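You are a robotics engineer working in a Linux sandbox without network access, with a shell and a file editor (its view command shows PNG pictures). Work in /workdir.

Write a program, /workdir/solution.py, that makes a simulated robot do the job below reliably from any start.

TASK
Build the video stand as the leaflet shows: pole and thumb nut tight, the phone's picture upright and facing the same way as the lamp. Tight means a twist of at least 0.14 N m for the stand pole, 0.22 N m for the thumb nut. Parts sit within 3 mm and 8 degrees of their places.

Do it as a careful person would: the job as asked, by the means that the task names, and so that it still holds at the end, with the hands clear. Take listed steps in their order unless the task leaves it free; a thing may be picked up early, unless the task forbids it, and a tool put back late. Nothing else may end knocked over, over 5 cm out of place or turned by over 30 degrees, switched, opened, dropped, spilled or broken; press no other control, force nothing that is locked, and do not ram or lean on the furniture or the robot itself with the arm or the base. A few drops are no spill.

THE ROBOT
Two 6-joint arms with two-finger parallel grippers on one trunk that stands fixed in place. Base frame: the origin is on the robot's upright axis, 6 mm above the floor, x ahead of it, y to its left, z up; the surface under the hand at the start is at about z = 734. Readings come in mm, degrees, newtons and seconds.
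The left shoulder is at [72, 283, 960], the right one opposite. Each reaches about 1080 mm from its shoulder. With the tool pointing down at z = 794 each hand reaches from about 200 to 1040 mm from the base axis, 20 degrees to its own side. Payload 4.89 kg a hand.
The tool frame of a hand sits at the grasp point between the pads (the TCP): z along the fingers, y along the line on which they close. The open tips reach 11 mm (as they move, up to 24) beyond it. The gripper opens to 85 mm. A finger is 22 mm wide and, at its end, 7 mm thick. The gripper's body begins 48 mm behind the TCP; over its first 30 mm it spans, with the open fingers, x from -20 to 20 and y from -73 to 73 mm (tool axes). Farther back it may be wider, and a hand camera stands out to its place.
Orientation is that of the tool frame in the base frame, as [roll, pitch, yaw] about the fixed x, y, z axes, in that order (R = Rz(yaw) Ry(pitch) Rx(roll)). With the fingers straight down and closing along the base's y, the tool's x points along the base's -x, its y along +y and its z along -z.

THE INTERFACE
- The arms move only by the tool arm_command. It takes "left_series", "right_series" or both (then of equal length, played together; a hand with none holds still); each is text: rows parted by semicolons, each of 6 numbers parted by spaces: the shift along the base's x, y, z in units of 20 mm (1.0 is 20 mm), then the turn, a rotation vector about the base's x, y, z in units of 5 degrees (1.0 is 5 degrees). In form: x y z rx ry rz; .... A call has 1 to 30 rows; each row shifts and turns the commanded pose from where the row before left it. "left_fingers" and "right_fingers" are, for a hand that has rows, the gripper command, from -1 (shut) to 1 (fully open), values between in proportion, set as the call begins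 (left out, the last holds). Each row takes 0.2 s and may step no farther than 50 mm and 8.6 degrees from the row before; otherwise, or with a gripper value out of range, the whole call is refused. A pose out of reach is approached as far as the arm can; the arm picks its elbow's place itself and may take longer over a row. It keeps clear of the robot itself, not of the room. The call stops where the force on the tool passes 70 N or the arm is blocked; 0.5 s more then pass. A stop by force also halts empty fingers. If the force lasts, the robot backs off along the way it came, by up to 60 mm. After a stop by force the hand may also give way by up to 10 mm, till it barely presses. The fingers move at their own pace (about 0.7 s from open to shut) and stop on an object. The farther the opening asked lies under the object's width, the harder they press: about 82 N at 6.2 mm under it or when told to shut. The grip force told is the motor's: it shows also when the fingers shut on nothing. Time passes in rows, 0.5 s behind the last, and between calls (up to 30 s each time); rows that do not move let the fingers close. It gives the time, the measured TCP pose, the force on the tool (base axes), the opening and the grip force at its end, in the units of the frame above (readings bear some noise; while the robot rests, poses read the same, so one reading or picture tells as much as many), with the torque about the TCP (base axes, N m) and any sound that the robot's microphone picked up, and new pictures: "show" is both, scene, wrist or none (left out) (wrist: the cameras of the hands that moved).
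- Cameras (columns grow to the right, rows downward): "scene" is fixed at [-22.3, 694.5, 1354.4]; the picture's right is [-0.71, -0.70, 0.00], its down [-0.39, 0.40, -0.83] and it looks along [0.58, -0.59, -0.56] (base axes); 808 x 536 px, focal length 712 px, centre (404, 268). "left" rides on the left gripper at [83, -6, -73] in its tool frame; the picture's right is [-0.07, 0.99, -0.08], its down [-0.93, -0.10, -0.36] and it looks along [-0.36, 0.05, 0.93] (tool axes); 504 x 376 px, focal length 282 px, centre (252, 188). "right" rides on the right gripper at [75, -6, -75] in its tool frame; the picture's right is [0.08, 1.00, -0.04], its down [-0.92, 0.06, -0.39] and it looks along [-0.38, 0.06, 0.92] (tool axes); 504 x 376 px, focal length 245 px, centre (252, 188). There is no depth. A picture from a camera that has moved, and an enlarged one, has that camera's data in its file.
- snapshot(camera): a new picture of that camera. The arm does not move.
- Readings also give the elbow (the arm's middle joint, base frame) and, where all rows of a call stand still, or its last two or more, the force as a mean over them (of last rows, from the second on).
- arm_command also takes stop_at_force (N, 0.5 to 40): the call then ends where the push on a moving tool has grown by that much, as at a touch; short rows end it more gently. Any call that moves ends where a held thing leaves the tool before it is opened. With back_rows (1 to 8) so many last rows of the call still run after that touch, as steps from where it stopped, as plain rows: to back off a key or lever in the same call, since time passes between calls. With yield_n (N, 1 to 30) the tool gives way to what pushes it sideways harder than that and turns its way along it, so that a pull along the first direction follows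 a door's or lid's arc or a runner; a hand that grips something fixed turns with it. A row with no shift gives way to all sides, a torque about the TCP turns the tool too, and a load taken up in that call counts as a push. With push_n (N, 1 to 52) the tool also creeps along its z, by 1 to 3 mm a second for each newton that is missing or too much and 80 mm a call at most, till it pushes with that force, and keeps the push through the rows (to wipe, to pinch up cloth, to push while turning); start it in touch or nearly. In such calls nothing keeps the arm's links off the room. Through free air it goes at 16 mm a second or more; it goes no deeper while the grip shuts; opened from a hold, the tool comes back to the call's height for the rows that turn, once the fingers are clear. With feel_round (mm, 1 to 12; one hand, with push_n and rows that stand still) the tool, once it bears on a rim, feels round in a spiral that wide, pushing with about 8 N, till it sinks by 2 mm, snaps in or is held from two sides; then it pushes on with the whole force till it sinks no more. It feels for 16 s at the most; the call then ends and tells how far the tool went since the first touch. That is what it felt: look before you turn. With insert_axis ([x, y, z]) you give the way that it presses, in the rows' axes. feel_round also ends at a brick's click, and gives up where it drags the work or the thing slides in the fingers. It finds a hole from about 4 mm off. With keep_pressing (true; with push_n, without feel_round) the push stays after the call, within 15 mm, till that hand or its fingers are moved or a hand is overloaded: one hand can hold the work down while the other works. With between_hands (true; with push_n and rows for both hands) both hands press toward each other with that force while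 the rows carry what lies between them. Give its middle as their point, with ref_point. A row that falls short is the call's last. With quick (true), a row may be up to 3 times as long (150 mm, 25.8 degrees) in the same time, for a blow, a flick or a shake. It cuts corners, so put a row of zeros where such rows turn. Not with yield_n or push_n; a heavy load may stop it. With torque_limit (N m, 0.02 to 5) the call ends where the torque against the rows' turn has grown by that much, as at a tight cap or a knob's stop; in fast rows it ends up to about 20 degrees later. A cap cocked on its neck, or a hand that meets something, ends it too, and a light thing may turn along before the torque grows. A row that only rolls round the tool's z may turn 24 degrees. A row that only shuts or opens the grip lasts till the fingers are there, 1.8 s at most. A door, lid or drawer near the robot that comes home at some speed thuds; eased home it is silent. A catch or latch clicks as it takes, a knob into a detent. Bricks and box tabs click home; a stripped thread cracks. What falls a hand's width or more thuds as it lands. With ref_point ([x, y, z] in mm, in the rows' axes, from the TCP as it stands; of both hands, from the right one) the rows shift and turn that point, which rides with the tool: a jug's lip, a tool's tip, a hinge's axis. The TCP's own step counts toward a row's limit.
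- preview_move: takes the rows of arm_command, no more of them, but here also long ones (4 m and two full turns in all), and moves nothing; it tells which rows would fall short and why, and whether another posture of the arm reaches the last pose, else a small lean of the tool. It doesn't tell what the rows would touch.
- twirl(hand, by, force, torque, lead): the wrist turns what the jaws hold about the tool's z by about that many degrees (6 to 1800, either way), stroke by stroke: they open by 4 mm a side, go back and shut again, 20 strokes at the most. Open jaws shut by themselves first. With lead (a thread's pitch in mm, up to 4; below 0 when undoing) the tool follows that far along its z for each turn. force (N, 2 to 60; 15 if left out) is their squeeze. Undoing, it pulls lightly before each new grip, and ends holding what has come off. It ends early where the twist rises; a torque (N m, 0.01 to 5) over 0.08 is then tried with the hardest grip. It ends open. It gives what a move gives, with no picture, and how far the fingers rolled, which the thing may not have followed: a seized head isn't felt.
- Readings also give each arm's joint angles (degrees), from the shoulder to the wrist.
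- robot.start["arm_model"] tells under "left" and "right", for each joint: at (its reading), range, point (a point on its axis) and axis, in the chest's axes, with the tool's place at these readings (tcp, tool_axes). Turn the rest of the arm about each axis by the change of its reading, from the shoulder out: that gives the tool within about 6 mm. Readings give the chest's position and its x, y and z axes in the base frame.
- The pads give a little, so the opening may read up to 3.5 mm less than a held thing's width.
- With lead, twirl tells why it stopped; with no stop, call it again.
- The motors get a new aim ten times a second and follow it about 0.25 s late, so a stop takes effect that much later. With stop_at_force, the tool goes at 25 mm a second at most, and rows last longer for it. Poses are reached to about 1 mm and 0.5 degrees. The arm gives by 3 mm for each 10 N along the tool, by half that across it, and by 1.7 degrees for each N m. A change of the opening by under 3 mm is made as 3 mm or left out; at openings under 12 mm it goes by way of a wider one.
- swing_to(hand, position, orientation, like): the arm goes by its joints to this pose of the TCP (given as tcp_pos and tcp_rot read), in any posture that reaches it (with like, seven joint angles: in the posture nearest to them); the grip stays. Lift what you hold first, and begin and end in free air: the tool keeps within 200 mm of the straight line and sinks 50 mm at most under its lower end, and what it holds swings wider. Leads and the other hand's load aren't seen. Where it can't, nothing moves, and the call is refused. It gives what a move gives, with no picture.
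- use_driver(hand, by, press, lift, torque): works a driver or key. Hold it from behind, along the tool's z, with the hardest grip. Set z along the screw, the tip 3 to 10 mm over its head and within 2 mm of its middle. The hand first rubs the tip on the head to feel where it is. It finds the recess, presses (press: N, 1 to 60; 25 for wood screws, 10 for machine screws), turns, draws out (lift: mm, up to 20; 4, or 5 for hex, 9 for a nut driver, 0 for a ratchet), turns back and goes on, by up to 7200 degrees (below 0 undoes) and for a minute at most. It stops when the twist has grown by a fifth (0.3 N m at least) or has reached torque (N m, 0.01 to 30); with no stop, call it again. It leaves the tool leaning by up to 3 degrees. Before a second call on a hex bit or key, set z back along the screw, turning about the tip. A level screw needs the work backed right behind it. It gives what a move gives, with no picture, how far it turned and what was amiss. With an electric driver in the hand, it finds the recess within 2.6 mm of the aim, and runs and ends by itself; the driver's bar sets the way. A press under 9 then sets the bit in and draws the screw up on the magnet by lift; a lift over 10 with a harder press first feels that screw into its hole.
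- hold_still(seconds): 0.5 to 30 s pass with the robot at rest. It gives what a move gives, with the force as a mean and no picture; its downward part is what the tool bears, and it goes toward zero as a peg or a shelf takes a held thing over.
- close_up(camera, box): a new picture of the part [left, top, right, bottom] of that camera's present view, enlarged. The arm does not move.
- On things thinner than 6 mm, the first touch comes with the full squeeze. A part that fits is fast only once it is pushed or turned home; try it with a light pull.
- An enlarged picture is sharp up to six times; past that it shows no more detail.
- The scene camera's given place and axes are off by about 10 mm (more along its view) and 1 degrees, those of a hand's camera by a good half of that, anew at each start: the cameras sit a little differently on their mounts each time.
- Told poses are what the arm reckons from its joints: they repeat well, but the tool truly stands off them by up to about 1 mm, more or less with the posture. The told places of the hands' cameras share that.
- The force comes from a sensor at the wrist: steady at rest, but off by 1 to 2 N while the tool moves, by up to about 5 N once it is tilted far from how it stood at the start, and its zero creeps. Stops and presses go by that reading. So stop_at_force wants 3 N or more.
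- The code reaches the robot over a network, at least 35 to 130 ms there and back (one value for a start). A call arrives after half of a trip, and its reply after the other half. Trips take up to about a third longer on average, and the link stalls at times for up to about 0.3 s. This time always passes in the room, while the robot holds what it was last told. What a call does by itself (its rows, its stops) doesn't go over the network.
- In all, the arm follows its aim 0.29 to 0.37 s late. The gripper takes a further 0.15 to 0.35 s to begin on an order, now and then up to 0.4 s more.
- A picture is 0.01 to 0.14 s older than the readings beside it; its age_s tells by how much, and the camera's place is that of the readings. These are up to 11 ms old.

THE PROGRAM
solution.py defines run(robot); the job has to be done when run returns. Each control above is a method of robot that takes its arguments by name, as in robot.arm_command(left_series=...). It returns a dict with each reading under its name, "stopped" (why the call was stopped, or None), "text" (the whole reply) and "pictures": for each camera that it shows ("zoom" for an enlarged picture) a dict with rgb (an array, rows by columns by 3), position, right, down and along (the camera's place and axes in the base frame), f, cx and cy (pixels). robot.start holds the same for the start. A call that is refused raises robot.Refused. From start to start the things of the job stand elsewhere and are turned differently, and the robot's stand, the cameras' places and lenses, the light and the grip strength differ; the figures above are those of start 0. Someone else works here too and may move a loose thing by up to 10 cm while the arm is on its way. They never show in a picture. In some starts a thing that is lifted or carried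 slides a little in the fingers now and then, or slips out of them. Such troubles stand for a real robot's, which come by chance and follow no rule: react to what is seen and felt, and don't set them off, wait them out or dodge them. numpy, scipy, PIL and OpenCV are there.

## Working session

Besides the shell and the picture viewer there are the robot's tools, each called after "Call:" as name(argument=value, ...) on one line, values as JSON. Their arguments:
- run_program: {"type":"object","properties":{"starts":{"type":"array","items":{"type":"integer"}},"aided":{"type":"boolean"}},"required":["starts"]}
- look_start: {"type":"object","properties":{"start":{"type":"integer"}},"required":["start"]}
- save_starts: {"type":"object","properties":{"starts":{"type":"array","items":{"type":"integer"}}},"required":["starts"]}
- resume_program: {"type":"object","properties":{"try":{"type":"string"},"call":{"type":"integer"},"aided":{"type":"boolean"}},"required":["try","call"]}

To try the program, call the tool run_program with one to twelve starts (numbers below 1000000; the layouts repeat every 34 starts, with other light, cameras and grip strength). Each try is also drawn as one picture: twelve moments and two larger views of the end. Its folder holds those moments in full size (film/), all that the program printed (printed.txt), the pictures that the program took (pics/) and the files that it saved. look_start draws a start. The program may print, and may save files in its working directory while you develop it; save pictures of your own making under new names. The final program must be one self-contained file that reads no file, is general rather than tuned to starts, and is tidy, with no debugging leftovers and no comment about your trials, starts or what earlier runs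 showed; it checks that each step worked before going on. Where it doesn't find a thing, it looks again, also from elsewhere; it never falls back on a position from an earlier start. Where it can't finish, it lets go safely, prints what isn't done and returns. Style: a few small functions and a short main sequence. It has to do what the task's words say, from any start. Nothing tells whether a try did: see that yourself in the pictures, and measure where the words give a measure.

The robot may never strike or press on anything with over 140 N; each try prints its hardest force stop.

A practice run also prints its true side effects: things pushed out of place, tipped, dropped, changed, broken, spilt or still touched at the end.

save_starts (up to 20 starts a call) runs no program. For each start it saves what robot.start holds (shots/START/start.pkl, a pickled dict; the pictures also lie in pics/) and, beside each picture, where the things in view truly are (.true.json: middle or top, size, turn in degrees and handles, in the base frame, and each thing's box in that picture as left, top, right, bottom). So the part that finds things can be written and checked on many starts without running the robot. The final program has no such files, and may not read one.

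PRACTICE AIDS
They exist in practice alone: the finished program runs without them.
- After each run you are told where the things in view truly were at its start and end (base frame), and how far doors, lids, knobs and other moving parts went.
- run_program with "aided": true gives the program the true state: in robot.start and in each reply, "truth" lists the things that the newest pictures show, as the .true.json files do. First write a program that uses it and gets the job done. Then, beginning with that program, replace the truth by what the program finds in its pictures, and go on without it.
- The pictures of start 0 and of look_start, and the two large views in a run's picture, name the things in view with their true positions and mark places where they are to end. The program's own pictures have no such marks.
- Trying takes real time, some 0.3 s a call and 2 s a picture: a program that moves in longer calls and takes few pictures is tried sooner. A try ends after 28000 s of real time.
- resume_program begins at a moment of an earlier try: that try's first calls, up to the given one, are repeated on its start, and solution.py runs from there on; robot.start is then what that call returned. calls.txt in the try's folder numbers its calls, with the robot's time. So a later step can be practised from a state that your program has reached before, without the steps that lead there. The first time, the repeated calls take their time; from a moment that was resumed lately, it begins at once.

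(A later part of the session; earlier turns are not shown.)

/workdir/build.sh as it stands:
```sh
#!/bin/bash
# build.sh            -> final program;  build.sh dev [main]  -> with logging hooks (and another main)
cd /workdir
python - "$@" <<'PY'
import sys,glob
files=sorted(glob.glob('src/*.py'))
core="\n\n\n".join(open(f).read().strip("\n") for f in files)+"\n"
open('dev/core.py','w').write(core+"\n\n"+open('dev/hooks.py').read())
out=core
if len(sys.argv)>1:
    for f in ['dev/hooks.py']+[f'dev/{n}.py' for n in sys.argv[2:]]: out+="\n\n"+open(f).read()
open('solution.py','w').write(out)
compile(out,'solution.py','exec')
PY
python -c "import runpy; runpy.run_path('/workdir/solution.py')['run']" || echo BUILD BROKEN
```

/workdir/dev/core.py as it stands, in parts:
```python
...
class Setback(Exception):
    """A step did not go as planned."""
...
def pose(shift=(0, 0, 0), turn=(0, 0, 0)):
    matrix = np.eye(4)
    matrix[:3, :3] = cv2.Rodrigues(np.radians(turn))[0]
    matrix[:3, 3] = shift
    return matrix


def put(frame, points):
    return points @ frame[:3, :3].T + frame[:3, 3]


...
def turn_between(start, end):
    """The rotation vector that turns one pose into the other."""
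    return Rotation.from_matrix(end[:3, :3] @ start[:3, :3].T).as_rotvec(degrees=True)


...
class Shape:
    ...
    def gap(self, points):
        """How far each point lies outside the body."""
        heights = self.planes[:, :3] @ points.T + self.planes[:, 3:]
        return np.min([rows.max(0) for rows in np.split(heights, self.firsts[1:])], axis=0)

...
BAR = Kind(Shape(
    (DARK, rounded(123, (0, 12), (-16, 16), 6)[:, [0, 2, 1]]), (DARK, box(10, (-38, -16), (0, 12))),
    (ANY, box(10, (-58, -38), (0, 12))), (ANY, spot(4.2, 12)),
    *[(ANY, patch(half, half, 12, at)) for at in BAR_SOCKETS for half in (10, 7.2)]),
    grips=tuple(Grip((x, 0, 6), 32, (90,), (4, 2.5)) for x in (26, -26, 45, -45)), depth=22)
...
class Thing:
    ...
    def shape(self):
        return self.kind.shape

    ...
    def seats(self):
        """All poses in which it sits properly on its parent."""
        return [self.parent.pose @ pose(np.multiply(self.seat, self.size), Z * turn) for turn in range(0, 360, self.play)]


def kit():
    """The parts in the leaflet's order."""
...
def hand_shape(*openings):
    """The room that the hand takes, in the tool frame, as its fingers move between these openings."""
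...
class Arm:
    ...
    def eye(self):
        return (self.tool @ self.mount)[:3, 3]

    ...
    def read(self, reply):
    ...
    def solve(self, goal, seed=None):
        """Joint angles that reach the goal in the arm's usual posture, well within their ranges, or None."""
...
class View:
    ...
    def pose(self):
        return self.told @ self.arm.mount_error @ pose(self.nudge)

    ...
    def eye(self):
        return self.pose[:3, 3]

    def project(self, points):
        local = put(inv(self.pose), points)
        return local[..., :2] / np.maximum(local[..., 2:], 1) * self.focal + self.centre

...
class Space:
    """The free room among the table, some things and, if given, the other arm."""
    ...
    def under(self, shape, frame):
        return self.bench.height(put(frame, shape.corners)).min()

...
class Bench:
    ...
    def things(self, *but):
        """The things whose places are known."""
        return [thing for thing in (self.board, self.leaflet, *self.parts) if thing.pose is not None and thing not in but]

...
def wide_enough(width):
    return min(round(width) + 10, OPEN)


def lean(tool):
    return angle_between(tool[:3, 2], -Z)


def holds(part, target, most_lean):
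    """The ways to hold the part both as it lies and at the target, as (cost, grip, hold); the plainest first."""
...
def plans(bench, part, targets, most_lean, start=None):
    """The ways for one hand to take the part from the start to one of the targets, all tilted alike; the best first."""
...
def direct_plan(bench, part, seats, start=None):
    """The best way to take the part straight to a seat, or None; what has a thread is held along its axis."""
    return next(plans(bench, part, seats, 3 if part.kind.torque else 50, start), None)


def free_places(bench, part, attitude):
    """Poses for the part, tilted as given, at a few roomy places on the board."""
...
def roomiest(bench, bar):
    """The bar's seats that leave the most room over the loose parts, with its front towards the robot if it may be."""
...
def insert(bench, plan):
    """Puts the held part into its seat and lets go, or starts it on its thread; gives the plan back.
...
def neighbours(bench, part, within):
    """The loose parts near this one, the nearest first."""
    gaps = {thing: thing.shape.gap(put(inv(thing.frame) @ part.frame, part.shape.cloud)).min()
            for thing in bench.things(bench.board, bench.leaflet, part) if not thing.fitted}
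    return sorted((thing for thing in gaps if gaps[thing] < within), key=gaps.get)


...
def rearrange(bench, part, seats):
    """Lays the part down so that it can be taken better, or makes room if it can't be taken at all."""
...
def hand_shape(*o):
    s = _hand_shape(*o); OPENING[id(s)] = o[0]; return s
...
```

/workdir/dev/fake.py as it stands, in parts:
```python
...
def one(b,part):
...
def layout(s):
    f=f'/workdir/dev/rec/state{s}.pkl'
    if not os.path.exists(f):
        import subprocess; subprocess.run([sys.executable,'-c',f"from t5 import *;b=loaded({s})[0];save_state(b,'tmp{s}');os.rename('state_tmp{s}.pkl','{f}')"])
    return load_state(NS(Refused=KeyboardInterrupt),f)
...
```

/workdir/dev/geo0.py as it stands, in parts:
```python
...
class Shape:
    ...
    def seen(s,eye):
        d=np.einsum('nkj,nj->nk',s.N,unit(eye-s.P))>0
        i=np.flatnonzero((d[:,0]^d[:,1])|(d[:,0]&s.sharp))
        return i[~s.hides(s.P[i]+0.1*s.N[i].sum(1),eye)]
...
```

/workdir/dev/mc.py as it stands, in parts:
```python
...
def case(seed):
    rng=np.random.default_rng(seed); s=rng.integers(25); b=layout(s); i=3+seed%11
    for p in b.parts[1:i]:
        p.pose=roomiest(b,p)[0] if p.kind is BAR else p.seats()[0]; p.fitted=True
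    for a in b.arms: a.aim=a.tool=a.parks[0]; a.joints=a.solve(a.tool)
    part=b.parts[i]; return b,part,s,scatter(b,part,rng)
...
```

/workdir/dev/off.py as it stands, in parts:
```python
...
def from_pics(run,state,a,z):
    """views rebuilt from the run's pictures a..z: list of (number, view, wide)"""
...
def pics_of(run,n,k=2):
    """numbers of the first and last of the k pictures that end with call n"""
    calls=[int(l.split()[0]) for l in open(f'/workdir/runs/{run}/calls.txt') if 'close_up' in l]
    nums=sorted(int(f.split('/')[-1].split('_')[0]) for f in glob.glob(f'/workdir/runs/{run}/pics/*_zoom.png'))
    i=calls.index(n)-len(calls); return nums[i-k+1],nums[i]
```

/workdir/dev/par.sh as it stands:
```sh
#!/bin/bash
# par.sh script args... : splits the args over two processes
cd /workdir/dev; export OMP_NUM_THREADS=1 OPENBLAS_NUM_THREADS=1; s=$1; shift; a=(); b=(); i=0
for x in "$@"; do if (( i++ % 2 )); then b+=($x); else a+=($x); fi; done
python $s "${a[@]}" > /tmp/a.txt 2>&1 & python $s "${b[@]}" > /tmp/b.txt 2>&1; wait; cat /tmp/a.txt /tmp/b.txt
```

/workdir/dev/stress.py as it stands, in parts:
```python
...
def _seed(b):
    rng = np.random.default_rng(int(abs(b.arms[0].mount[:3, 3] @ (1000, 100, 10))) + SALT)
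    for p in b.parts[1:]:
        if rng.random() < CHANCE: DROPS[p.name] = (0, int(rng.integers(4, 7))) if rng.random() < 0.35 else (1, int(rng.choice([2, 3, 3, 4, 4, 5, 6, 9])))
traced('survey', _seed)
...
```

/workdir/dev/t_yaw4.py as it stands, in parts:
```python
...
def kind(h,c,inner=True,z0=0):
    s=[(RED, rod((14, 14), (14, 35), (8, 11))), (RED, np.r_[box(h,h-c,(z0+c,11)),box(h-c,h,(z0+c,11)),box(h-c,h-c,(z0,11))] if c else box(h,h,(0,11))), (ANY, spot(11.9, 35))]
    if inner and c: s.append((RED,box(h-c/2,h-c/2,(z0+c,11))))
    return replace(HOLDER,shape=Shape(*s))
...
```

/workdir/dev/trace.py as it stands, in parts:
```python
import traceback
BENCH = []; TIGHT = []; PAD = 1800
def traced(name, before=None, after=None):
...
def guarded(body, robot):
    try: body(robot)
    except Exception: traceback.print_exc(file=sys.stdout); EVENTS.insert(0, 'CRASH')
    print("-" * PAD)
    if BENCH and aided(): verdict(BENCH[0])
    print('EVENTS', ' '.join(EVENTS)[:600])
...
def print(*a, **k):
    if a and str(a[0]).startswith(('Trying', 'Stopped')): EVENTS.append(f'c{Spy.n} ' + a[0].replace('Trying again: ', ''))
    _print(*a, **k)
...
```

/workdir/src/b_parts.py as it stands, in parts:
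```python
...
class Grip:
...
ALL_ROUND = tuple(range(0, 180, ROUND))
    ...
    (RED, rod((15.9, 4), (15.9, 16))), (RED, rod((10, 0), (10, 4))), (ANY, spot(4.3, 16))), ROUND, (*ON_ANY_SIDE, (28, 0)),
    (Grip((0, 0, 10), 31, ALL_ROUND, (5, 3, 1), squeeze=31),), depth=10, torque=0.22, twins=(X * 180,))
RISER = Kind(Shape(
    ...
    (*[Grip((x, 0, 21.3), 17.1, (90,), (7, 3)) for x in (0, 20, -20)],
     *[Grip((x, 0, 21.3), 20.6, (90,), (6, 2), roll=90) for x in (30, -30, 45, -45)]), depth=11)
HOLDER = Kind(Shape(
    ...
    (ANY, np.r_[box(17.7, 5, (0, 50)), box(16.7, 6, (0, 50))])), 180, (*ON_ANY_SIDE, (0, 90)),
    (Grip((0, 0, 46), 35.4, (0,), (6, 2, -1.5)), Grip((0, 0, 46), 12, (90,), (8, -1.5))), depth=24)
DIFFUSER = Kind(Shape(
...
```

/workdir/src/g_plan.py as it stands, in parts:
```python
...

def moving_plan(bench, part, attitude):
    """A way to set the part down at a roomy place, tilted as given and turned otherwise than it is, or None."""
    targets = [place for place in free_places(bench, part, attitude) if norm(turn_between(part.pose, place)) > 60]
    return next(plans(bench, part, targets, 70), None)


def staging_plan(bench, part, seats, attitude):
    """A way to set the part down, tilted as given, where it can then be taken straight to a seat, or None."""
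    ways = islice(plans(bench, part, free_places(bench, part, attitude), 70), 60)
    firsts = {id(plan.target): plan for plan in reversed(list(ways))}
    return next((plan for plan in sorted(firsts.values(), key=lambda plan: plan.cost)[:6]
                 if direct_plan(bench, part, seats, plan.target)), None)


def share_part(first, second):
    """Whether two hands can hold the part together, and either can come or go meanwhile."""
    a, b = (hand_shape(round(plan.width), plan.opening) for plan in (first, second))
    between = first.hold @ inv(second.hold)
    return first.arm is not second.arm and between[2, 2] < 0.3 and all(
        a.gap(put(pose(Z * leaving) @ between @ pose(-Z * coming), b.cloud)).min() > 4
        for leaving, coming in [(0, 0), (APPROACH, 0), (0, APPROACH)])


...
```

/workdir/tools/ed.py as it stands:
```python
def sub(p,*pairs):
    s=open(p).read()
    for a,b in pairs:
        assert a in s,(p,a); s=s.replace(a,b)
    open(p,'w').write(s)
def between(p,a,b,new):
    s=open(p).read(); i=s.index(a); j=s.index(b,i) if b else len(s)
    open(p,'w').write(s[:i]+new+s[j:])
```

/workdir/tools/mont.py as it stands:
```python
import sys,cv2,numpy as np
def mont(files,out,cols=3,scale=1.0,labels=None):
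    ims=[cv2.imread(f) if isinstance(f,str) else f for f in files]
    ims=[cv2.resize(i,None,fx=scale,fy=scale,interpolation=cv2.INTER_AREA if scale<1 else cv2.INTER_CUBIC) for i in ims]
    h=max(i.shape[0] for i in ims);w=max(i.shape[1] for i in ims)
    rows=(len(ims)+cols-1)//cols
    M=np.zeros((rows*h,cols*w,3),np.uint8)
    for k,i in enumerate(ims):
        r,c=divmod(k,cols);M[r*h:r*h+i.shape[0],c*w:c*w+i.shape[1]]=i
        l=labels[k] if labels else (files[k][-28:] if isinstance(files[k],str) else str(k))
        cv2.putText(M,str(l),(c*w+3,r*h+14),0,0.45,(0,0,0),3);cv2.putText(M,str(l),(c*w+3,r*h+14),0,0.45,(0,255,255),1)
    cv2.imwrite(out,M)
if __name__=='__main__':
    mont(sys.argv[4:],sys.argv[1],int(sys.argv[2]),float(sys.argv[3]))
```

```bash
cd /workdir; cat > dev/mc3.py <<'E'
"""Every part in every rest attitude at a roomy place, for a small or large set, with the ground seen too high."""
from fake import *
_u=Space.under; Space.under=lambda s,*a:_u(s,*a)-1.3
CASES=[(i,t) for i,p in enumerate(kit()) if i not in (0,5) for t in p.kind.rests]
for k in map(int,sys.argv[1:]):
    i,tilt=CASES[k%len(CASES)]; b=layout((14,12)[k//len(CASES)]); part=b.parts[i]
    for p in b.parts: p.size=(0.92,1.08)[k//len(CASES)]
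    for p in b.parts[1:i]:
        p.pose=roomiest(b,p)[0] if p.kind is BAR else p.seats()[0]; p.fitted=True
    for a in b.arms: a.aim=a.tool=a.parks[0]; a.joints=a.solve(a.tool)
    part.pose=free_places(b,part,pose(turn=Z*20)@pose(turn=(*tilt,0)))[0 if part.kind.shape.radius<65 else 2]
    n=[0]; _f=core.fetch
    def once(b,p):
        n[0]+=1
        if n[0]>1: p.pose=None; raise Setback('stuck')
        return _f(b,p)
    core.fetch=once; t=' '.join(one(b,part)); core.fetch=_f
    if '!' in t or 'SHOVE' in t or t.count('DOWN')>2 or 'CRASH' in t: print(k,part.name,tilt,'FAIL' if 'FAIL' in t else '',t[:130],flush=True)
print('n',len(CASES))
E
(time dev/par.sh mc3.py $(seq 0 91)) 2>&1 | tail -30
```

```text
52 thumb nut (180, 0) FAIL l0.8 0/0 DOWN l0.8 0/0 DOWN l0.8 0/0 DOWN l0.8 0/0 DOWN !! Trying again: the thumb nut can't be taken the way it has to go in. FAI
n 47
5 thumb nut (180, 0) FAIL r1.1 0/0 DOWN r1.1 0/0 DOWN l1.1 0/0 DOWN l0.9 0/0 DOWN !! Trying again: the thumb nut can't be taken the way it has to go in. FAI
13 phone cradle (50, 0)  SHOVE SHOVE SHOVE RELAY l15.2 42/47 r6.1 47/15 18s
33 microphone (180, 0) FAIL r10.3 60/30 DOWN l2.4 15/15 DOWN l2.3 15/15 DOWN l2.3 15/15 DOWN !! Trying again: the microphone can't be taken the way it has to 
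39 lamp battery (0, 90) FAIL l2.0 15/15 DOWN l1.7 15/15 DOWN l1.7 15/15 DOWN l1.7 15/15 DOWN !! Trying again: the lamp battery can't be taken the way it has to
n 47

real	3m23.023s
user	5m50.031s
sys	0m0.378s
```

```bash
cd /workdir; python - <<'E'
import sys; sys.path.insert(0,'tools')
from ed import sub
sub('dev/mc3.py',('for k in map(int,sys.argv[1:]):\n','def case(k):\n'),('    n=[0]; _f','    return b,part,tilt\nfor k in map(int,sys.argv[1:]):\n    b,part,tilt=case(k); n=[0]; _f'),("print('n',len(CASES))\n",""))
E
cat > /tmp/t.py <<'E'
import sys; sys.path.insert(0,'/workdir/dev'); ks=list(map(int,sys.argv[1:])); del sys.argv[1:]
from mc3 import *
for k in ks:
    b,part,tilt=case(k); L=lambda p:put(inv(b.board.frame),p); CUR[0]=part; print('==',part.name,tilt)
    if k==33: rearrange(b,part,part.seats()); rearrange(b,part,part.seats())
    print(L(part.middle),part.pose[:3,2])
    tgt=pose(turn=X*90) if k==5 else np.eye(4)
    for att in tgt,part.pose:
        P=list(islice(plans(b,part,free_places(b,part,att),70),60)); print(len(P),len({id(p.target) for p in P}),[(p.arm.side[0],round(float(p.cost),1),round(lean(part.pose@inv(p.hold))),round(lean(p.target@inv(p.hold)))) for p in P[:3]],'direct from',sum(bool(direct_plan(b,part,part.seats(),t)) for t in free_places(b,part,att)))
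    sp=Space(b,b.things(part)); seen=set(); T=free_places(b,part,tgt)[0]
    for plain,grip,hold in holds(part,tgt,70):
        w=grip.width*part.size; tool=part.pose@inv(hold); h=hand_shape(round(w),wide_enough(w))
        s='%.1f %d/%d w%d self %.0f under %.1f/%.1f'%(plain,round(lean(tool)),round(lean(T@inv(hold))),w,hand_shape(round(w)+4).gap(put(hold,part.shape.cloud*part.size)).min(),sp.under(h,tool),sp.under(h,T@inv(hold)))
        if s not in seen and sp.under(h,tool)>-2.5 and sp.under(h,T@inv(hold))>-2.5 and len(seen)<6: seen.add(s); print('  ',s)
E
python /tmp/t.py 5 33 39
```

```text
== thumb nut (180, 0)
[ 40.  -80.   19.9] [ 0. -0. -1.]
0 0 [] direct from 0
60 17 [('r', 1.0, 0, 0), ('r', 1.0, 0, 0), ('r', 1.0, 0, 0)] direct from 0
   7.4 45/45 w28 self 2 under -2.1/6.9
   7.4 45/45 w28 self 2 under -2.1/7.0
   7.7 45/47 w28 self 2 under -2.1/1.1
   7.7 45/47 w28 self 2 under -2.1/0.6
   7.7 45/47 w28 self 2 under -2.1/1.2
   7.7 45/47 w28 self 2 under -2.1/0.7
== microphone (180, 0)
[-190.   -81.3   21.9] [-0. -1.  0.]
0 0 [] direct from 24
60 16 [('l', 2.1, 15, 15), ('l', 2.3, 15, 15), ('l', 2.4, 15, 15)] direct from 10
   6.7 45/45 w18 self 2 under -1.0/33.0
   6.7 60/30 w18 self 2 under -2.5/33.9
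   7.4 45/45 w18 self 2 under 1.6/35.6
   7.4 60/30 w18 self 2 under -0.6/37.1
   7.7 30/60 w18 self 2 under -0.1/31.6
   8.4 30/60 w18 self 2 under 3.1/33.4
== lamp battery (0, 90)
[ 66.  -91.6  29.4] [0.9 0.3 0. ]
0 0 [] direct from 24
60 14 [('l', 1.4, 0, 0), ('r', 1.4, 0, 0), ('r', 1.6, 0, 0)] direct from 0
   6.5 45/45 w11 self 2 under 4.1/30.1
   6.5 60/30 w11 self 2 under 3.3/30.6
   7.2 45/45 w11 self 2 under 10.3/36.3
   7.2 60/30 w11 self 2 under 7.7/38.2
   7.5 30/60 w11 self 2 under 4.6/29.3
   7.5 30/60 w11 self 2 under 4.6/5.8
```

```bash
cd /workdir; python - <<'E'
import sys; sys.path.insert(0,'tools')
from ed import sub
sub('src/b_parts.py',
('''    (Grip((0, 0, 10), 31, ALL_ROUND, (5, 3, 1), squeeze=31),), depth=10, torque=0.22, twins=(X * 180,))''',
'''    (Grip((0, 0, 10), 31, ALL_ROUND, (5, 3, 1), squeeze=31), Grip((0, 0, 0), 31, ALL_ROUND, (8,))),
    depth=10, torque=0.22, twins=(X * 180,))'''),
('(0,), (6, 2, -1.5))','(0,), (6, 2, -1.5, -4))'))
s=open('src/g_plan.py').read()
a=s.index('def moving_plan'); z=s.index('def share_part')
s=s[:a]+'''def moving_plan(bench, part, attitude):
    """A way to set the part down at a roomy place, tilted as given, or None; one that keeps its tilt is turned onward."""
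    turns = [(place, turn_between(part.pose, place)) for place in free_places(bench, part, attitude)]
    return next(plans(bench, part, [place for place, turn in turns if max(turn[2], norm(turn[:2])) > 60], 70), None)


def staging_plan(bench, part, seats, attitude):
    """A way to set the part down, tilted as given, where it can then be taken straight to a seat, or None."""
    targets = [place for place in free_places(bench, part, attitude) if direct_plan(bench, part, seats, place)]
    return next(plans(bench, part, targets, 70), None) if targets else None


'''+s[z:]
open('src/g_plan.py','w').write(s)
E
./build.sh dev trace; (time dev/par.sh mc3.py $(seq 0 93)) 2>&1 | tail -30; dev/par.sh mc.py 19 13
```

```text
5 thumb nut (180, 0) FAIL l8.8 45/45 DOWN r1.1 0/0 DOWN r0.9 0/0 DOWN l8.5 45/45 DOWN !! Trying again: the thumb nut can't be taken the way it has to go in.
13 phone cradle (50, 0)  SHOVE SHOVE SHOVE RELAY l15.2 42/47 r6.1 47/15 67s

real	9m35.582s
user	15m43.903s
sys	0m0.486s
Still running in the background as job /tmp/bash_jobs.1000/65934c446366 (pid 18909).
```

```bash
cd /workdir; sleep 20; cat /tmp/bash_jobs.1000/65934c446366/stdout | tail -3; cat > /tmp/t.py <<'E'
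import sys; sys.path.insert(0,'/workdir/dev'); ks=list(map(int,sys.argv[1:])); del sys.argv[1:]
from mc3 import *
import cProfile,pstats
for k in 1,4,:
    b,part,tilt=case(k); pr=cProfile.Profile(); pr.enable(); o=one(b,part); pr.disable(); print(part.name,tilt,o)
    st=pstats.Stats(pr).stats; print({k[2]:(v[0],round(v[3],1)) for k,v in st.items() if k[2] in ('holds','direct_plan','staging_plan','moving_plan','strain','solve','__init__','relay_plans','plans','route')})
b,part,tilt=case(13); sp=Space(b,b.things(part)); seen=set()
for plain,grip,hold in holds(part,part.pose,70):
    w=grip.width*part.size; tool=part.pose@inv(hold); h=hand_shape(round(w),wide_enough(w))
    s='%d w%d under %.1f'%(round(lean(tool)),w,sp.under(h,tool))
    if s not in seen and sp.under(h,tool)>-5 and len(seen)<8: seen.add(s); print('  ',s)
E
python /tmp/t.py
```

```text
user	15m43.903s
sys	0m0.486s
13 22 microphone's riser (180, 0) [75. 57.] foot 76  l11.5 45/45 DOWN l7.6 45/45 DOWN l0.8 0/0 DOWN l8.9 45/45 16s  16s
stand pole (90, 0) ['l6.9 45/45', 'DOWN', 'l0.2 0/0', '21s']
{'__init__': (1, 0.0), 'solve': (19444, 0.3), 'strain': (2464, 12.0), 'route': (33, 2.6), 'plans': (53, 18.4), 'holds': (27, 3.6), 'staging_plan': (1, 17.6), 'direct_plan': (26, 18.0)}
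thumb nut (90, 0) ['l9.4 45/45', 'DOWN', 'l1.8 0/0', '52s']
{'__init__': (1, 0.0), 'solve': (50438, 0.7), 'strain': (9152, 36.0), 'route': (29, 2.7), 'plans': (53, 48.8), 'holds': (27, 4.7), 'staging_plan': (1, 46.7), 'direct_plan': (26, 48.2)}
   40 w18 under -2.9
   42 w18 under -4.4
   42 w18 under -4.5
   40 w18 under -2.8
   40 w18 under -0.1
   42 w18 under -1.7
   40 w18 under 0.0
   50 w15 under -3.5
```

```bash
cd /workdir; python - <<'E'
import sys; sys.path.insert(0,'tools')
from ed import sub
sub('src/b_parts.py',('(90,), (6, 2), roll=90)','(90,), (6, 2, -1), roll=90)'))
sub('src/g_plan.py',('''    targets = [place for place in free_places(bench, part, attitude) if direct_plan(bench, part, seats, place)]
    return next(plans(bench, part, targets, 70), None) if targets else None
''','''    ways = islice(plans(bench, part, free_places(bench, part, attitude), 70), 120)
    firsts = {id(plan.target): plan for plan in reversed(list(ways))}
    return next((plan for plan in sorted(firsts.values(), key=lambda plan: plan.cost)
                 if direct_plan(bench, part, seats, plan.target)), None)
'''))
E
./build.sh dev trace; (time timeout 570 dev/par.sh mc3.py 1 4 5 13 33 39 52 60 38 85) 2>&1 | tail -30;  dev/par.sh mc.py 19 8
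```

```text
5 thumb nut (180, 0) FAIL l8.8 45/45 DOWN r1.1 0/0 DOWN r0.9 0/0 DOWN l8.5 45/45 DOWN !! Trying again: the thumb nut can't be taken the way it has to go in.

real	1m1.651s
user	1m28.202s
sys	0m0.206s
```

```bash
cd /workdir; (time dev/par.sh fake.py $(seq 0 31) 33) 2>&1 | grep -v "^[0-9]*: | faults 0" | cut -c1-260 | tail -30
```

```text
Still running in the background as job /tmp/bash_jobs.1000/e2ebcd2b178c (pid 18998).
```

```bash
cat /tmp/bash_jobs.1000/e2ebcd2b178c/stdout | cut -c1-230
```

```text
0: d pole r10.7 30/60 DOWN NOWATCH l0.2 0/0; o lamp RELAY r19.3 3/45 l1.2 45/0; ophone r12.4 51/45; | faults 4
2:  riser l1.5 0/0 DOWN l7.8 45/45; o lamp l1.6 19/19 DOWN RELAY l0.2 4/67 r1.4 68/0; | faults 0
4:  riser l1.9 0/0 DOWN l8.3 45/45; ophone !! Trying again: no grip on the microphone is within reach. !! Trying again: no grip on the microphone is within reach. !! Trying again: no grip on the microphone is within reach. !! Tryi
8: d pole l0.2 0/0 DOWN l7.8 30/60 DOWN l0.5 0/0 11s; mb nut l4.2 14/15 DOWN l1.9 0/0 12s; | faults 0
14: ffuser l1.7 0/0(ttery) DOWN r3.2 3/0; | faults 0
16:  riser l7.7 60/30 !! Trying again: the left hand found no way to its goal. l7.8 45/45; cradle RELAY l1.8 0/45 r4.6 45/0; | faults 0
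24: holder r7.8 30/60 DOWN r1.3 0/0; | faults 0
28: d pole l6.0 15/15 DOWN l7.1 45/45 DOWN r0.4 0/0 8s;  riser l1.0 0/0 DOWN l8.2 45/45; | faults 0
33: attery RELAY r8.8 45/67 l4.1 68/0; | faults 0
1: ffuser l15.4 45/45 DOWN l2.8 3/0; | faults 0
3: o lamp RELAY l1.9 18/44 r1.0 44/0; | faults 0
5: d pole l14.1 33/60 DOWN r0.4 0/0; | faults 0
9: d pole l8.0 21/21 DOWN l9.4 30/60 DOWN l0.3 0/0; ss bar l1.1 0/0(riser) DOWN r1.2 0/0; | faults 0
13: ss bar r0.3 0/0(riser) DOWN l2.1 0/0; attery r13.0 45/45; | faults 0
15: d pole l1.1 0/0 DOWN l6.9 45/45 DOWN l0.1 0/0 12s; | faults 0
17: d pole l0.2 0/0 DOWN l8.1 30/60 DOWN l0.0 0/0 9s; | faults 0
19: d pole l1.5 0/0 DOWN l6.9 45/45 DOWN l0.3 0/0 11s; | faults 0
21: cradle RELAY r11.7 38/45 l4.1 45/0; | faults 0
25: d pole l1.9 16/16 DOWN NOWATCH l11.6 46/60 DOWN l0.1 0/0 11s; ss bar l0.4 0/0(creen) DOWN l0.7 0/0; | faults 0
29: d pole l1.6 0/0 DOWN l8.1 45/45 DOWN r0.4 0/0 11s; | faults 0
31: d pole l0.2 0/0 DOWN l9.5 30/60 DOWN r0.6 0/0 10s; ss bar l0.5 0/0(radle) DOWN r1.2 0/0; | faults 0

real	13m12.273s
user	20m22.548s
sys	0m0.508s
```

```bash
cd /workdir; cp dev/core.py /tmp/core_new.py; (cat dev/final_v3.py; echo; cat dev/hooks.py) > dev/core.py; cat > dev/t_pole.py <<'E'
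from fake import *
for s in sys.argv[1:]:
    b=layout(s); print(s,' '.join(one(b,b.parts[1])))
E
dev/par.sh t_pole.py 8 9 15 17 19 25 28 29 31; cp /tmp/core_new.py dev/core.py; python - <<'E'
import sys; sys.path.insert(0,'/workdir/dev')
from fake import *
b=layout(4); m=b.parts[9]; print(put(inv(b.board.frame),m.middle),m.pose[:3,2],[ (t.name,put(inv(b.board.frame),t.middle)) for t in neighbours(b,m,70)], put(inv(b.board.frame),b.leaflet.middle))
E
```

```text
8 l0.2 0/0 DOWN l7.8 30/60 DOWN l0.5 0/0 8s
15 l1.1 0/0 DOWN l6.9 45/45 DOWN l0.1 0/0 10s
19 l1.5 0/0 DOWN l6.9 45/45 DOWN l0.3 0/0 9s
28 l6.0 15/15 DOWN l7.1 45/45 DOWN r0.4 0/0
31 l0.2 0/0 DOWN l9.5 30/60 DOWN r0.6 0/0
9 l7.9 21/21 DOWN l7.0 45/45 DOWN l0.3 0/0
17 l0.2 0/0 DOWN l8.1 30/60 DOWN l0.0 0/0
25 l1.8 16/16 DOWN l12.1 46/60 DOWN l0.1 0/0 9s
29 l1.5 0/0 DOWN l7.3 45/45 DOWN r0.4 0/0
[-180.2  169.     3.7] [ 0.3 -1.  -0. ] [('phone cradle', array([-217.4,  170.3,   16.9]))] [ 31.3 320.  136.9]
```

```bash
cd /workdir; sed -i 's/^SALT, CHANCE = .*/SALT, CHANCE = 1, 0.6/' dev/stress.py; sed -i 's/if rng.random() < CHANCE: DROPS/if rng.random() < CHANCE + 0.4 * (p.kind in (DIFFUSER, NUT)) - 0.3 * (p.kind is RISER): DROPS/' dev/stress.py; sed -i 's/PAD = 1800/PAD = 1500/' dev/trace.py; sed -i 's/print("-" \* PAD)/print(" " * PAD)/' dev/trace.py; ./build.sh dev trace stress
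```

```text
(no output)
```

Call:
run_program(starts=[3,14,22,26,33], aided=true)

```text
start 3: the program ran to its end; ended at 493 s after 299 calls; force stops 0; side effects: vr pole on the floor; picture: runs/075_start3/film.png
truly, at the start (base frame, mm): stand foot middle [705.0, -80.0, 768.0], turned 133.0 degrees; cross bar middle [562.0, -86.0, 760.0], turned -70.0 degrees; riser middle [487.0, 146.0, 774.0], turned 135.0 degrees; riser middle [766.0, -214.0, 774.0], turned -35.0 degrees; phone cradle middle [684.0, 120.0, 770.0], turned 146.0 degrees; demo phone middle [765.0, -321.0, 786.0], turned 96.0 degrees; video lamp middle [726.0, 301.0, 761.0], turned -155.0 degrees; amber diffuser middle [557.0, -277.0, 783.0], turned -84.0 degrees; lamp battery middle [799.0, -328.0, 783.0], turned 87.0 degrees; microphone holder middle [706.0, -188.0, 772.0], turned -45.0 degrees; microphone middle [713.0, -496.0, 775.0], turned -56.0 degrees; windscreen middle [656.0, -427.0, 772.0]; stand pole middle [447.0, 95.0, 759.0], turned -60.0 degrees; thumb nut middle [779.0, -167.0, 762.0], turned -15.0 degrees; beige work board middle [648.0, -99.0, 755.0], turned -84.0 degrees
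truly, at the end (base frame, mm): stand foot middle [705.0, -80.0, 768.0], turned 133.0 degrees; cross bar middle [562.0, -86.0, 760.0], turned -70.0 degrees; riser middle [487.0, 146.0, 774.0], turned 135.0 degrees; riser middle [766.0, -214.0, 774.0], turned -35.0 degrees; phone cradle middle [684.0, 120.0, 770.0], turned 146.0 degrees; demo phone middle [765.0, -321.0, 786.0], turned 96.0 degrees; video lamp middle [726.0, 301.0, 761.0], turned -155.0 degrees; amber diffuser middle [557.0, -277.0, 783.0], turned -84.0 degrees; lamp battery middle [799.0, -328.0, 783.0], turned 87.0 degrees; microphone holder middle [706.0, -188.0, 772.0], turned -45.0 degrees; microphone middle [713.0, -496.0, 775.0], turned -56.0 degrees; windscreen middle [656.0, -427.0, 772.0]; stand pole middle [-2.0, 329.0, 15.0], turned -59.0 degrees; thumb nut middle [779.0, -167.0, 762.0], turned -15.0 degrees
]
[  551| 165|c182]    sight stand pole 0 views LOST
[  551| 165|c182] sweep [125 225  25]
[  615| 176|c222]    sight stand pole 0 views LOST
[  615| 176|c222] sweep [150 250  50]
[  680| 186|c262]    sight stand pole 0 views LOST
[  680| 186|c262] sweep [175 275  75]
[  730| 195|c295]    sight stand pole 0 views LOST
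[  730| 195|c295] FAILED the stand pole is nowhere to be seen
[  730| 195|c295] STATE failed_stand_pole
The video stand is built.
                                                                                                                                                                                                                                                                                                                                                                                                                                                                                                                                                                                                                                                                                                                                                                                                                                                                                                                                                                                                                                                                                                                                                                                                                                                                                                                                                                                                                                                                                                                                                            
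[  739| 195|c299] VERDICT BAD ['stand pole?', 'cross bar?', 'thumb nut?', "lamp's riser", "microphone's riser", 'phone cradle', 'microphone holder', 'video lamp', 'microphone', 'amber diffuser', 'lamp battery', 'windscreen', 'demo phone', 'video lamp yaw', 'demo phone yaw'] | riser 139.7/0 riser 153.2/0 radle 260.7/0 older 71.2/0  lamp 290.3/93 phone 309.5/0 fuser 612.5/3 ttery 624.2/0 creen 93.4/0 phone 448.7/0 yaw -85 yaw 166 turns [133.0, None, -15.0] were []
EVENTS FAILED stand pole: the stand pole is nowhere to be seen c85 dropped  pole.

start 14: the program ran to its end; ended at 2692 s after 1445 calls; force stops 0; side effects: none; picture: runs/075_start14/film.png
truly, at the start (base frame, mm): stand foot middle [691.0, 10.0, 764.0], turned 79.0 degrees; cross bar middle [579.0, 38.0, 757.0], turned 86.0 degrees; riser middle [628.0, 194.0, 770.0], turned -12.0 degrees; riser middle [658.0, -202.0, 770.0], turned -68.0 degrees; phone cradle middle [677.0, 187.0, 766.0], turned 125.0 degrees; demo phone middle [714.0, -217.0, 781.0], turned 82.0 degrees; video lamp middle [824.0, 279.0, 779.0], turned -108.0 degrees; amber diffuser middle [534.0, -133.0, 778.0], turned -98.0 degrees; lamp battery middle [499.0, -137.0, 778.0], turned -157.0 degrees; microphone holder middle [446.0, -244.0, 756.0], turned 81.0 degrees; microphone middle [660.0, -295.0, 781.0], turned 17.0 degrees; windscreen middle [813.0, -138.0, 757.0]; stand pole middle [849.0, 107.0, 752.0], turned -167.0 degrees; thumb nut middle [614.0, 382.0, 747.0], turned -166.0 degrees; beige work board middle [654.0, 9.0, 752.0], turned -98.0 degrees
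truly, at the end (base frame, mm): stand foot middle [691.0, 9.0, 764.0], turned 91.0 degrees; cross bar middle [677.0, -5.0, 829.0], turned -46.0 degrees; riser middle [760.0, -61.0, 842.0], turned 134.0 degrees; riser middle [623.0, 79.0, 842.0], turned -46.0 degrees; phone cradle middle [659.0, -22.0, 838.0], turned -46.0 degrees; demo phone middle [709.0, -117.0, 764.0], turned 44.0 degrees; video lamp middle [626.0, 83.0, 878.0], turned -46.0 degrees; amber diffuser middle [617.0, 75.0, 891.0], turned -46.0 degrees; lamp battery middle [633.0, 89.0, 892.0], turned -46.0 degrees; microphone holder middle [760.0, -61.0, 866.0], turned 44.0 degrees; microphone middle [760.0, -61.0, 896.0], turned 9.0 degrees; windscreen middle [760.0, -61.0, 920.0]; stand pole middle [691.0, 9.0, 806.0], turned 61.0 degrees; thumb nut middle [691.0, 9.0, 842.0], turned 146.0 degrees
4] sweep [ 25 125 -75]
[ 3015| 278|c1283]    sight demo phone 0 views LOST
[ 3031| 285|c1289]    sight demo phone 2 views LOST
[ 3047| 290|c1295]    sight demo phone 2 views LOST
[ 3047| 290|c1295] sweep [100 200   0]
[ 3087| 293|c1328]    sight demo phone 0 views LOST
[ 3087| 293|c1328] sweep [125 225  25]
[ 3134| 296|c1368]    sight demo phone 0 views LOST
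[ 3134| 296|c1368] sweep [150 250  50]
[ 3186| 298|c1408]    sight demo phone 0 views LOST
[ 3186| 298|c1408] sweep [175 275  75]
[ 3224| 300|c1441]    sight demo phone 0 views LOST
[ 3224| 300|c1441] FAILED the demo phone is nowhere to be seen
[ 3224| 300|c1441] STATE failed_demo_phone
The video stand is built.
                                                                                                                                                                                                                                                                                                                                                                                                                                                                                                                                                                                                                                                                                                                                                                                                                                                                                                                                                                                                                                                                                                                                                                                                                                                                                                                                                                                                                                                                                                                                                            
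[ 3228| 300|c1445] VERDICT BAD ['demo phone?'] | yaw 0 turns [91.0, 61.0, 146.0] were [[91.0, 61.0, 146.0]]
EVENTS FAILED demo phone: the demo phone is nowhere to be seen c197 dropped s bar. c310 dropped b nut. c548 dropped radle. c607 shove c742 dropped older. c931 dropped fuser. c1101 dropped creen. c1231 dropped phone.

start 22: the program ran to its end; ended at 2728 s after 1466 calls; force stops 0; side effects: none; picture: runs/075_start22/film.png
truly, at the start (base frame, mm): stand foot middle [595.0, 80.0, 774.0], turned -101.0 degrees; cross bar middle [479.0, 60.0, 766.0], turned 101.0 degrees; riser middle [641.0, 198.0, 779.0], turned -54.0 degrees; riser middle [675.0, -122.0, 779.0], turned 87.0 degrees; phone cradle middle [734.0, 308.0, 764.0], turned -76.0 degrees; demo phone middle [619.0, -130.0, 790.0], turned 86.0 degrees; video lamp middle [615.0, 271.0, 789.0], turned -125.0 degrees; amber diffuser middle [448.0, -86.0, 787.0], turned -89.0 degrees; lamp battery middle [386.0, -95.0, 776.0], turned -8.0 degrees; microphone holder middle [463.0, -296.0, 766.0], turned 77.0 degrees; microphone middle [544.0, -304.0, 780.0], turned 60.0 degrees; windscreen middle [514.0, -91.0, 778.0]; stand pole middle [383.0, 296.0, 763.0], turned 76.0 degrees; thumb nut middle [509.0, 237.0, 768.0], turned 112.0 degrees
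truly, at the end (base frame, mm): stand foot middle [597.0, 78.0, 774.0], turned -87.0 degrees; cross bar middle [587.0, 61.0, 838.0], turned -32.0 degrees; riser middle [681.0, 27.0, 852.0], turned -32.0 degrees; riser middle [514.0, 130.0, 852.0], turned -121.0 degrees; phone cradle middle [574.0, 40.0, 848.0], turned 149.0 degrees; demo phone middle [574.0, 40.0, 880.0], turned -31.0 degrees; video lamp middle [516.0, 133.0, 888.0], turned -31.0 degrees; amber diffuser middle [510.0, 123.0, 901.0], turned -31.0 degrees; lamp battery middle [521.0, 142.0, 902.0], turned -31.0 degrees; microphone holder middle [469.0, -437.0, 762.0], turned 180.0 degrees; microphone middle [544.0, -304.0, 780.0], turned 60.0 degrees; windscreen middle [515.0, -91.0, 778.0]; stand pole middle [597.0, 78.0, 815.0], turned 179.0 degrees; thumb nut middle [597.0, 78.0, 851.0], turned -22.0 degrees
rth demo phone 0.21 moved [ 1.9 -0.4  1. ] [-0.6 -1.   1. ]
[ 3068| 339|c1452]    fit worth demo phone 0.18 moved [0.3 0.7 2.5] [0.8 1.3 1.1]
[ 3068| 339|c1452]    fit measure demo phone 0.44 moved [ 0.  0. -0.] [-0. -0. -0.] phone cradle 0.49 moved [-0.2  0.3  0.6] [-0.   0.   0.2]
[ 3083| 339|c1457]    lowered -0.4 d [ 0.2  0.6 -0.4] F [0.4, -0.4, 1.9] M [-0.13, 0.11, 0.01] open 8.1 68.4
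[ 3088| 340|c1461]    fit sits demo phone 0.55 moved [-0.5  0.9 -0.4] [ 0.1 -0.4  1.2] phone cradle 0.39 moved [0.1 0.8 0.6] [-0.   0.   0.6]
The demo phone is in its place.
The video stand is built.
                                                                                                                                                                                                                                                                                                                                                                                                                                                                                                                                                                                                                                                                                                                                                                                                                                                                                                                                                                                                                                                                                                                                                                                                                                                                                                                                                                                                                                                                                                                                                            
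[ 3096| 340|c1466] VERDICT BAD ['microphone holder?', 'microphone?', 'windscreen'] | creen 216.3/0 yaw 1 yaw 1 turns [-87.0, 179.0, -22.0] were [[-87.0, 179.0, -22.0]]
EVENTS FAILED microphone holder: the microphone holder is nowhere to be seen c202 dropped s bar. c325 dropped b nut. c480 dropped riser. c559 dropped phone. c691 dropped riser. c803 dropped radle. c937 dropped older. c1227 dropped fuser.

start 26: the program ran to its end; ended at 2782 s after 1551 calls; force stops 0; side effects: none; picture: runs/075_start26/film.png
truly, at the start (base frame, mm): stand foot middle [651.0, 21.0, 758.0], turned -100.0 degrees; cross bar middle [530.0, 31.0, 751.0], turned 35.0 degrees; riser middle [587.0, -224.0, 764.0], turned 103.0 degrees; riser middle [464.0, -344.0, 753.0], turned -172.0 degrees; phone cradle middle [790.0, 175.0, 749.0], turned 62.0 degrees; demo phone middle [657.0, -192.0, 775.0], turned 82.0 degrees; video lamp middle [587.0, 366.0, 757.0], turned 62.0 degrees; amber diffuser middle [478.0, -107.0, 772.0], turned -98.0 degrees; lamp battery middle [539.0, -217.0, 772.0], turned -21.0 degrees; microphone holder middle [435.0, -247.0, 761.0], turned 40.0 degrees; microphone middle [505.0, 302.0, 775.0], turned -90.0 degrees; windscreen middle [780.0, -154.0, 751.0]; stand pole middle [596.0, 260.0, 757.0], turned -51.0 degrees; thumb nut middle [637.0, 129.0, 753.0], turned 82.0 degrees; beige work board middle [599.0, 33.0, 746.0], turned -98.0 degrees
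truly, at the end (base frame, mm): stand foot middle [651.0, 20.0, 758.0], turned -89.0 degrees; cross bar middle [641.0, 4.0, 822.0], turned -33.0 degrees; riser middle [733.0, -33.0, 835.0], turned 149.0 degrees; riser middle [570.0, 72.0, 835.0], turned -122.0 degrees; phone cradle middle [627.0, -18.0, 832.0], turned -33.0 degrees; demo phone middle [627.0, -18.0, 863.0], turned -33.0 degrees; video lamp middle [572.0, 76.0, 871.0], turned -32.0 degrees; amber diffuser middle [566.0, 65.0, 884.0], turned 148.0 degrees; lamp battery middle [577.0, 83.0, 885.0], turned -32.0 degrees; microphone holder middle [145.0, 93.0, 59.0], turned 130.0 degrees; microphone middle [505.0, 302.0, 775.0], turned -90.0 degrees; windscreen middle [780.0, -154.0, 751.0]; stand pole middle [651.0, 20.0, 799.0], turned -108.0 degrees; thumb nut middle [651.0, 20.0, 835.0], turned 134.0 degrees
rth demo phone 0.17 moved [-2.4  1.3  8.4] [-0.5 -0.9 -1.7]
[ 3464| 340|c1539]    fit measure demo phone 0.47 moved [ 0.3 -0.2  0.2] [-0.2 -0.3  0.2] phone cradle 0.48 moved [ 0.1 -0.5 -0.2] [-0.  -0.  -0.2]
[ 3475| 340|c1542]    lowered 0.5 d [0.3 0.2 0.5] F [-0.6, 0.4, 2.5] M [-0.02, -0.06, -0.04] open 7.5 77.2
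[ 3480| 340|c1546]    fit sits demo phone 0.55 moved [-0.8  1.2 -1.5] [ 1.4 -0.1  0.1] phone cradle 0.46 moved [-0.5 -0.   0.6] [-0.  -0.  -0.1]
The demo phone is in its place.
The video stand is built.
                                                                                                                                                                                                                                                                                                                                                                                                                                                                                                                                                                                                                                                                                                                                                                                                                                                                                                                                                                                                                                                                                                                                                                                                                                                                                                                                                                                                                                                                                                                                                            
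[ 3490| 341|c1551] VERDICT BAD ['microphone holder?', 'microphone?', 'amber diffuser', 'windscreen'] | fuser 0.8/180 creen 534.5/0 yaw 1 yaw 0 turns [-89.0, -108.0, 134.0] were [[-89.0, -108.0, 133.0]]
EVENTS FAILED microphone holder: the microphone holder is nowhere to be seen c82 dropped  pole. c256 dropped s bar. c369 dropped b nut. c659 dropped radle. c789 dropped older. c1082 dropped fuser. c1143 shove c1284 dropped ttery. c1469 the lamp battery is not fast in its place.

start 33: the program ran to its end; ended at 2596 s after 1464 calls; force stops 0; side effects: none; picture: runs/075_start33/film.png
truly, at the start (base frame, mm): stand foot middle [699.0, 99.0, 767.0], turned 176.0 degrees; cross bar middle [558.0, 63.0, 759.0], turned 85.0 degrees; riser middle [500.0, 256.0, 773.0], turned 61.0 degrees; riser middle [586.0, -243.0, 773.0], turned 158.0 degrees; phone cradle middle [830.0, 338.0, 757.0], turned -92.0 degrees; demo phone middle [710.0, -190.0, 785.0], turned 87.0 degrees; video lamp middle [669.0, 288.0, 783.0], turned -22.0 degrees; amber diffuser middle [518.0, -118.0, 782.0], turned -99.0 degrees; lamp battery middle [799.0, -109.0, 759.0], turned -3.0 degrees; microphone holder middle [526.0, -246.0, 771.0], turned -80.0 degrees; microphone middle [509.0, -213.0, 786.0], turned 113.0 degrees; windscreen middle [454.0, 10.0, 764.0]; stand pole middle [673.0, 204.0, 766.0], turned 79.0 degrees; thumb nut middle [511.0, 317.0, 761.0], turned -7.0 degrees; beige work board middle [627.0, 46.0, 754.0], turned -93.0 degrees; video stand leaflet middle [982.0, -11.0, 874.0], turned -84.0 degrees
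truly, at the end (base frame, mm): stand foot middle [699.0, 100.0, 767.0], turned 173.0 degrees; cross bar middle [681.0, 110.0, 837.0], turned -119.0 degrees; riser middle [750.0, 192.0, 851.0], turned 61.0 degrees; riser middle [649.0, 8.0, 851.0], turned 151.0 degrees; phone cradle middle [658.0, 124.0, 847.0], turned -119.0 degrees; demo phone middle [658.0, 124.0, 881.0], turned -119.0 degrees; video lamp middle [754.0, 190.0, 889.0], turned -119.0 degrees; amber diffuser middle [743.0, 197.0, 904.0], turned -119.0 degrees; lamp battery middle [763.0, 186.0, 904.0], turned 61.0 degrees; microphone holder middle [649.0, 8.0, 877.0], turned -30.0 degrees; microphone middle [649.0, 8.0, 909.0], turned 115.0 degrees; windscreen middle [649.0, 8.0, 934.0]; stand pole middle [699.0, 100.0, 812.0], turned -52.0 degrees; thumb nut middle [699.0, 100.0, 851.0], turned 157.0 degrees
.10 moved [-0.1  0.2  1. ] [ 0.  -0.   0.2]
[ 3171| 334|c1450]    fit worth demo phone 0.11 moved [-0.2  0.5 -2.2] [ 0.3 -0.1  0.2]
[ 3171| 334|c1450]    fit worth demo phone 0.11 moved [-0.3  0.5  0.4] [ 0.3 -0.1  0.3]
[ 3171| 334|c1450]    fit measure demo phone 0.52 moved [-0.  -0.1 -0. ] [-0.  0.  0.] phone cradle 0.52 moved [-0.6  0.7  0.4] [ 0.  0. -0.]
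[ 3182| 335|c1455]    lowered -0.0 d [ 0.2  0.2 -0. ] F [-0.9, -0.7, 0.3] M [0.1, -0.14, 0.01] open 8.4 20.3
[ 3186| 335|c1459]    fit sits demo phone 0.45 moved [-0.6  0.7 -0.3] [0.7 0.4 0.2] phone cradle 0.52 moved [-0.1  0.1 -0. ] [-0.  0.  0.]
The demo phone is in its place.
The video stand is built.
                                                                                                                                                                                                                                                                                                                                                                                                                                                                                                                                                                                                                                                                                                                                                                                                                                                                                                                                                                                                                                                                                                                                                                                                                                                                                                                                                                                                                                                                                                                                                            
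[ 3194| 335|c1464] VERDICT OK | yaw 0 yaw 0 turns [173.0, -52.0, 157.0] were [[173.0, -52.0, 157.0]]
EVENTS c87 dropped  pole. c264 dropped s bar. c374 dropped b nut. c610 dropped radle. c739 dropped older. c978 dropped fuser. c1099 the lamp battery is no longer where it was. c1126 dropped ttery. c1185 shove c1315 dropped creen.
```

```bash
cd /workdir; grep -A1 -h "DROP" runs/075_start*/printed.txt | grep -v "^--" | sed 's/^\[[^]]*\] *//' | paste - - | sed 's/DROP //; s/TRUE.\{5,7\} \[/[/' | cut -c1-90; python - <<'E'
import sys; sys.path.insert(0,'/workdir/dev')
from off import *
r='075_start14'
calls=[int(l.split()[0]) for l in open(f'/workdir/runs/{r}/calls.txt') if 'close_up' in l]
rows=[]
for lo,hi in (1246,1283),(1296,1328):
    cs=[c for c in calls if lo<=c<=hi]
    b,vs=from_pics(r,'failed_demo_phone',pics_of(r,cs[0],1)[0],pics_of(r,cs[-1],1)[0])
    views=[v for n,v,w in vs if w]; p=np.array([709,-117,764.])
    ims=[cv2.resize(cv2.getRectSubPix(v.image[...,::-1].copy(),(260,260),tuple(map(float,v.project(p)))),(260,260)) for v in views]
    rows.append(np.hstack(ims+[ims[0]*0]*(6-len(ims))))
cv2.imwrite('view/p14.png',np.vstack(rows))
E
```

```text
cross bar from 90	[588.0, 33.0, 757.0] y78.0 t0 [751.0, 762.0];
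thumb nut from 29	[614.0, 383.0, 747.0] y-153.0 t0 [740.0, 755.0];
phone cradle from 108	[693.0, 103.0, 766.0] y139.0 t5 [745.0, 787.0];
microphone holder from 101	[517.0, -220.0, 767.0] y75.0 t0 [751.0, 784.0];
amber diffuser from 112	[625.0, -63.0, 753.0] y-34.0 t90 [751.0, 754.0];
windscreen from 231	[873.0, -105.0, 757.0] yNone tNone 774.0;
demo phone from 203	[709.0, -117.0, 764.0] y44.0 t96 [751.0, 777.0];
cross bar from 95	[490.0, 51.0, 770.0] y88.0 t6 [756.0, 784.0];
thumb nut from 34	[509.0, 236.0, 768.0] y110.0 t0 [761.0, 775.0];
lamp's riser from 44	[678.0, -94.0, 770.0] y-161.0 t90 [761.0, 779.0];
demo phone from 99	[615.0, -127.0, 774.0] y81.0 t76 [760.0, 788.0];
microphone's riser from 45	[642.0, 198.0, 779.0] y-54.0 t0 [761.0, 798.0];
phone cradle from 41	[756.0, 317.0, 757.0] y-79.0 t90 [749.0, 765.0];
microphone holder from 161	[469.0, -437.0, 762.0] y180.0 t58 [742.0, 782.0];
amber diffuser from 56	[445.0, -85.0, 787.0] y-89.0 t7 [760.0, 814.0];
stand pole from 38	[584.0, 273.0, 757.0] y130.0 t90 [741.0, 774.0];
cross bar from 35	[530.0, 31.0, 751.0] y34.0 t0 [745.0, 756.0];
thumb nut from 33	[637.0, 129.0, 753.0] y90.0 t0 [745.0, 760.0];
phone cradle from 143	[672.0, 91.0, 753.0] y-3.0 t90 [745.0, 761.0];
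microphone holder from 116	< arm_command ['right_fingers'] heard: thud
amber diffuser from 59	[510.0, -112.0, 747.0] y-98.0 t90 [745.0, 748.0];
lamp battery from 153	[647.0, -99.0, 762.0] y168.0 t90 [745.0, 779.0];
stand pole from 133	< arm_command ['left_fingers'] heard: thud
stand pole from 34	[673.0, 205.0, 766.0] y79.0 t90 [751.0, 782.0];
cross bar from 99	[591.0, 70.0, 759.0] y106.0 t0 [753.0, 765.0];
thumb nut from 34	[511.0, 318.0, 761.0] y-4.0 t0 [753.0, 769.0];
phone cradle from 159	[819.0, 364.0, 750.0] y-24.0 t90 [742.0, 759.0];
microphone holder from 43	[526.0, -246.0, 771.0] y-84.0 t0 [753.0, 788.0];
amber diffuser from 47	[500.0, -119.0, 767.0] y-91.0 t113 [753.0, 780.0];
lamp battery from 46	[808.0, -131.0, 747.0] y90.0 t90 [742.0, 753.0];
windscreen from 47	[457.0, 10.0, 760.0] yNone tNone 778.0;
```

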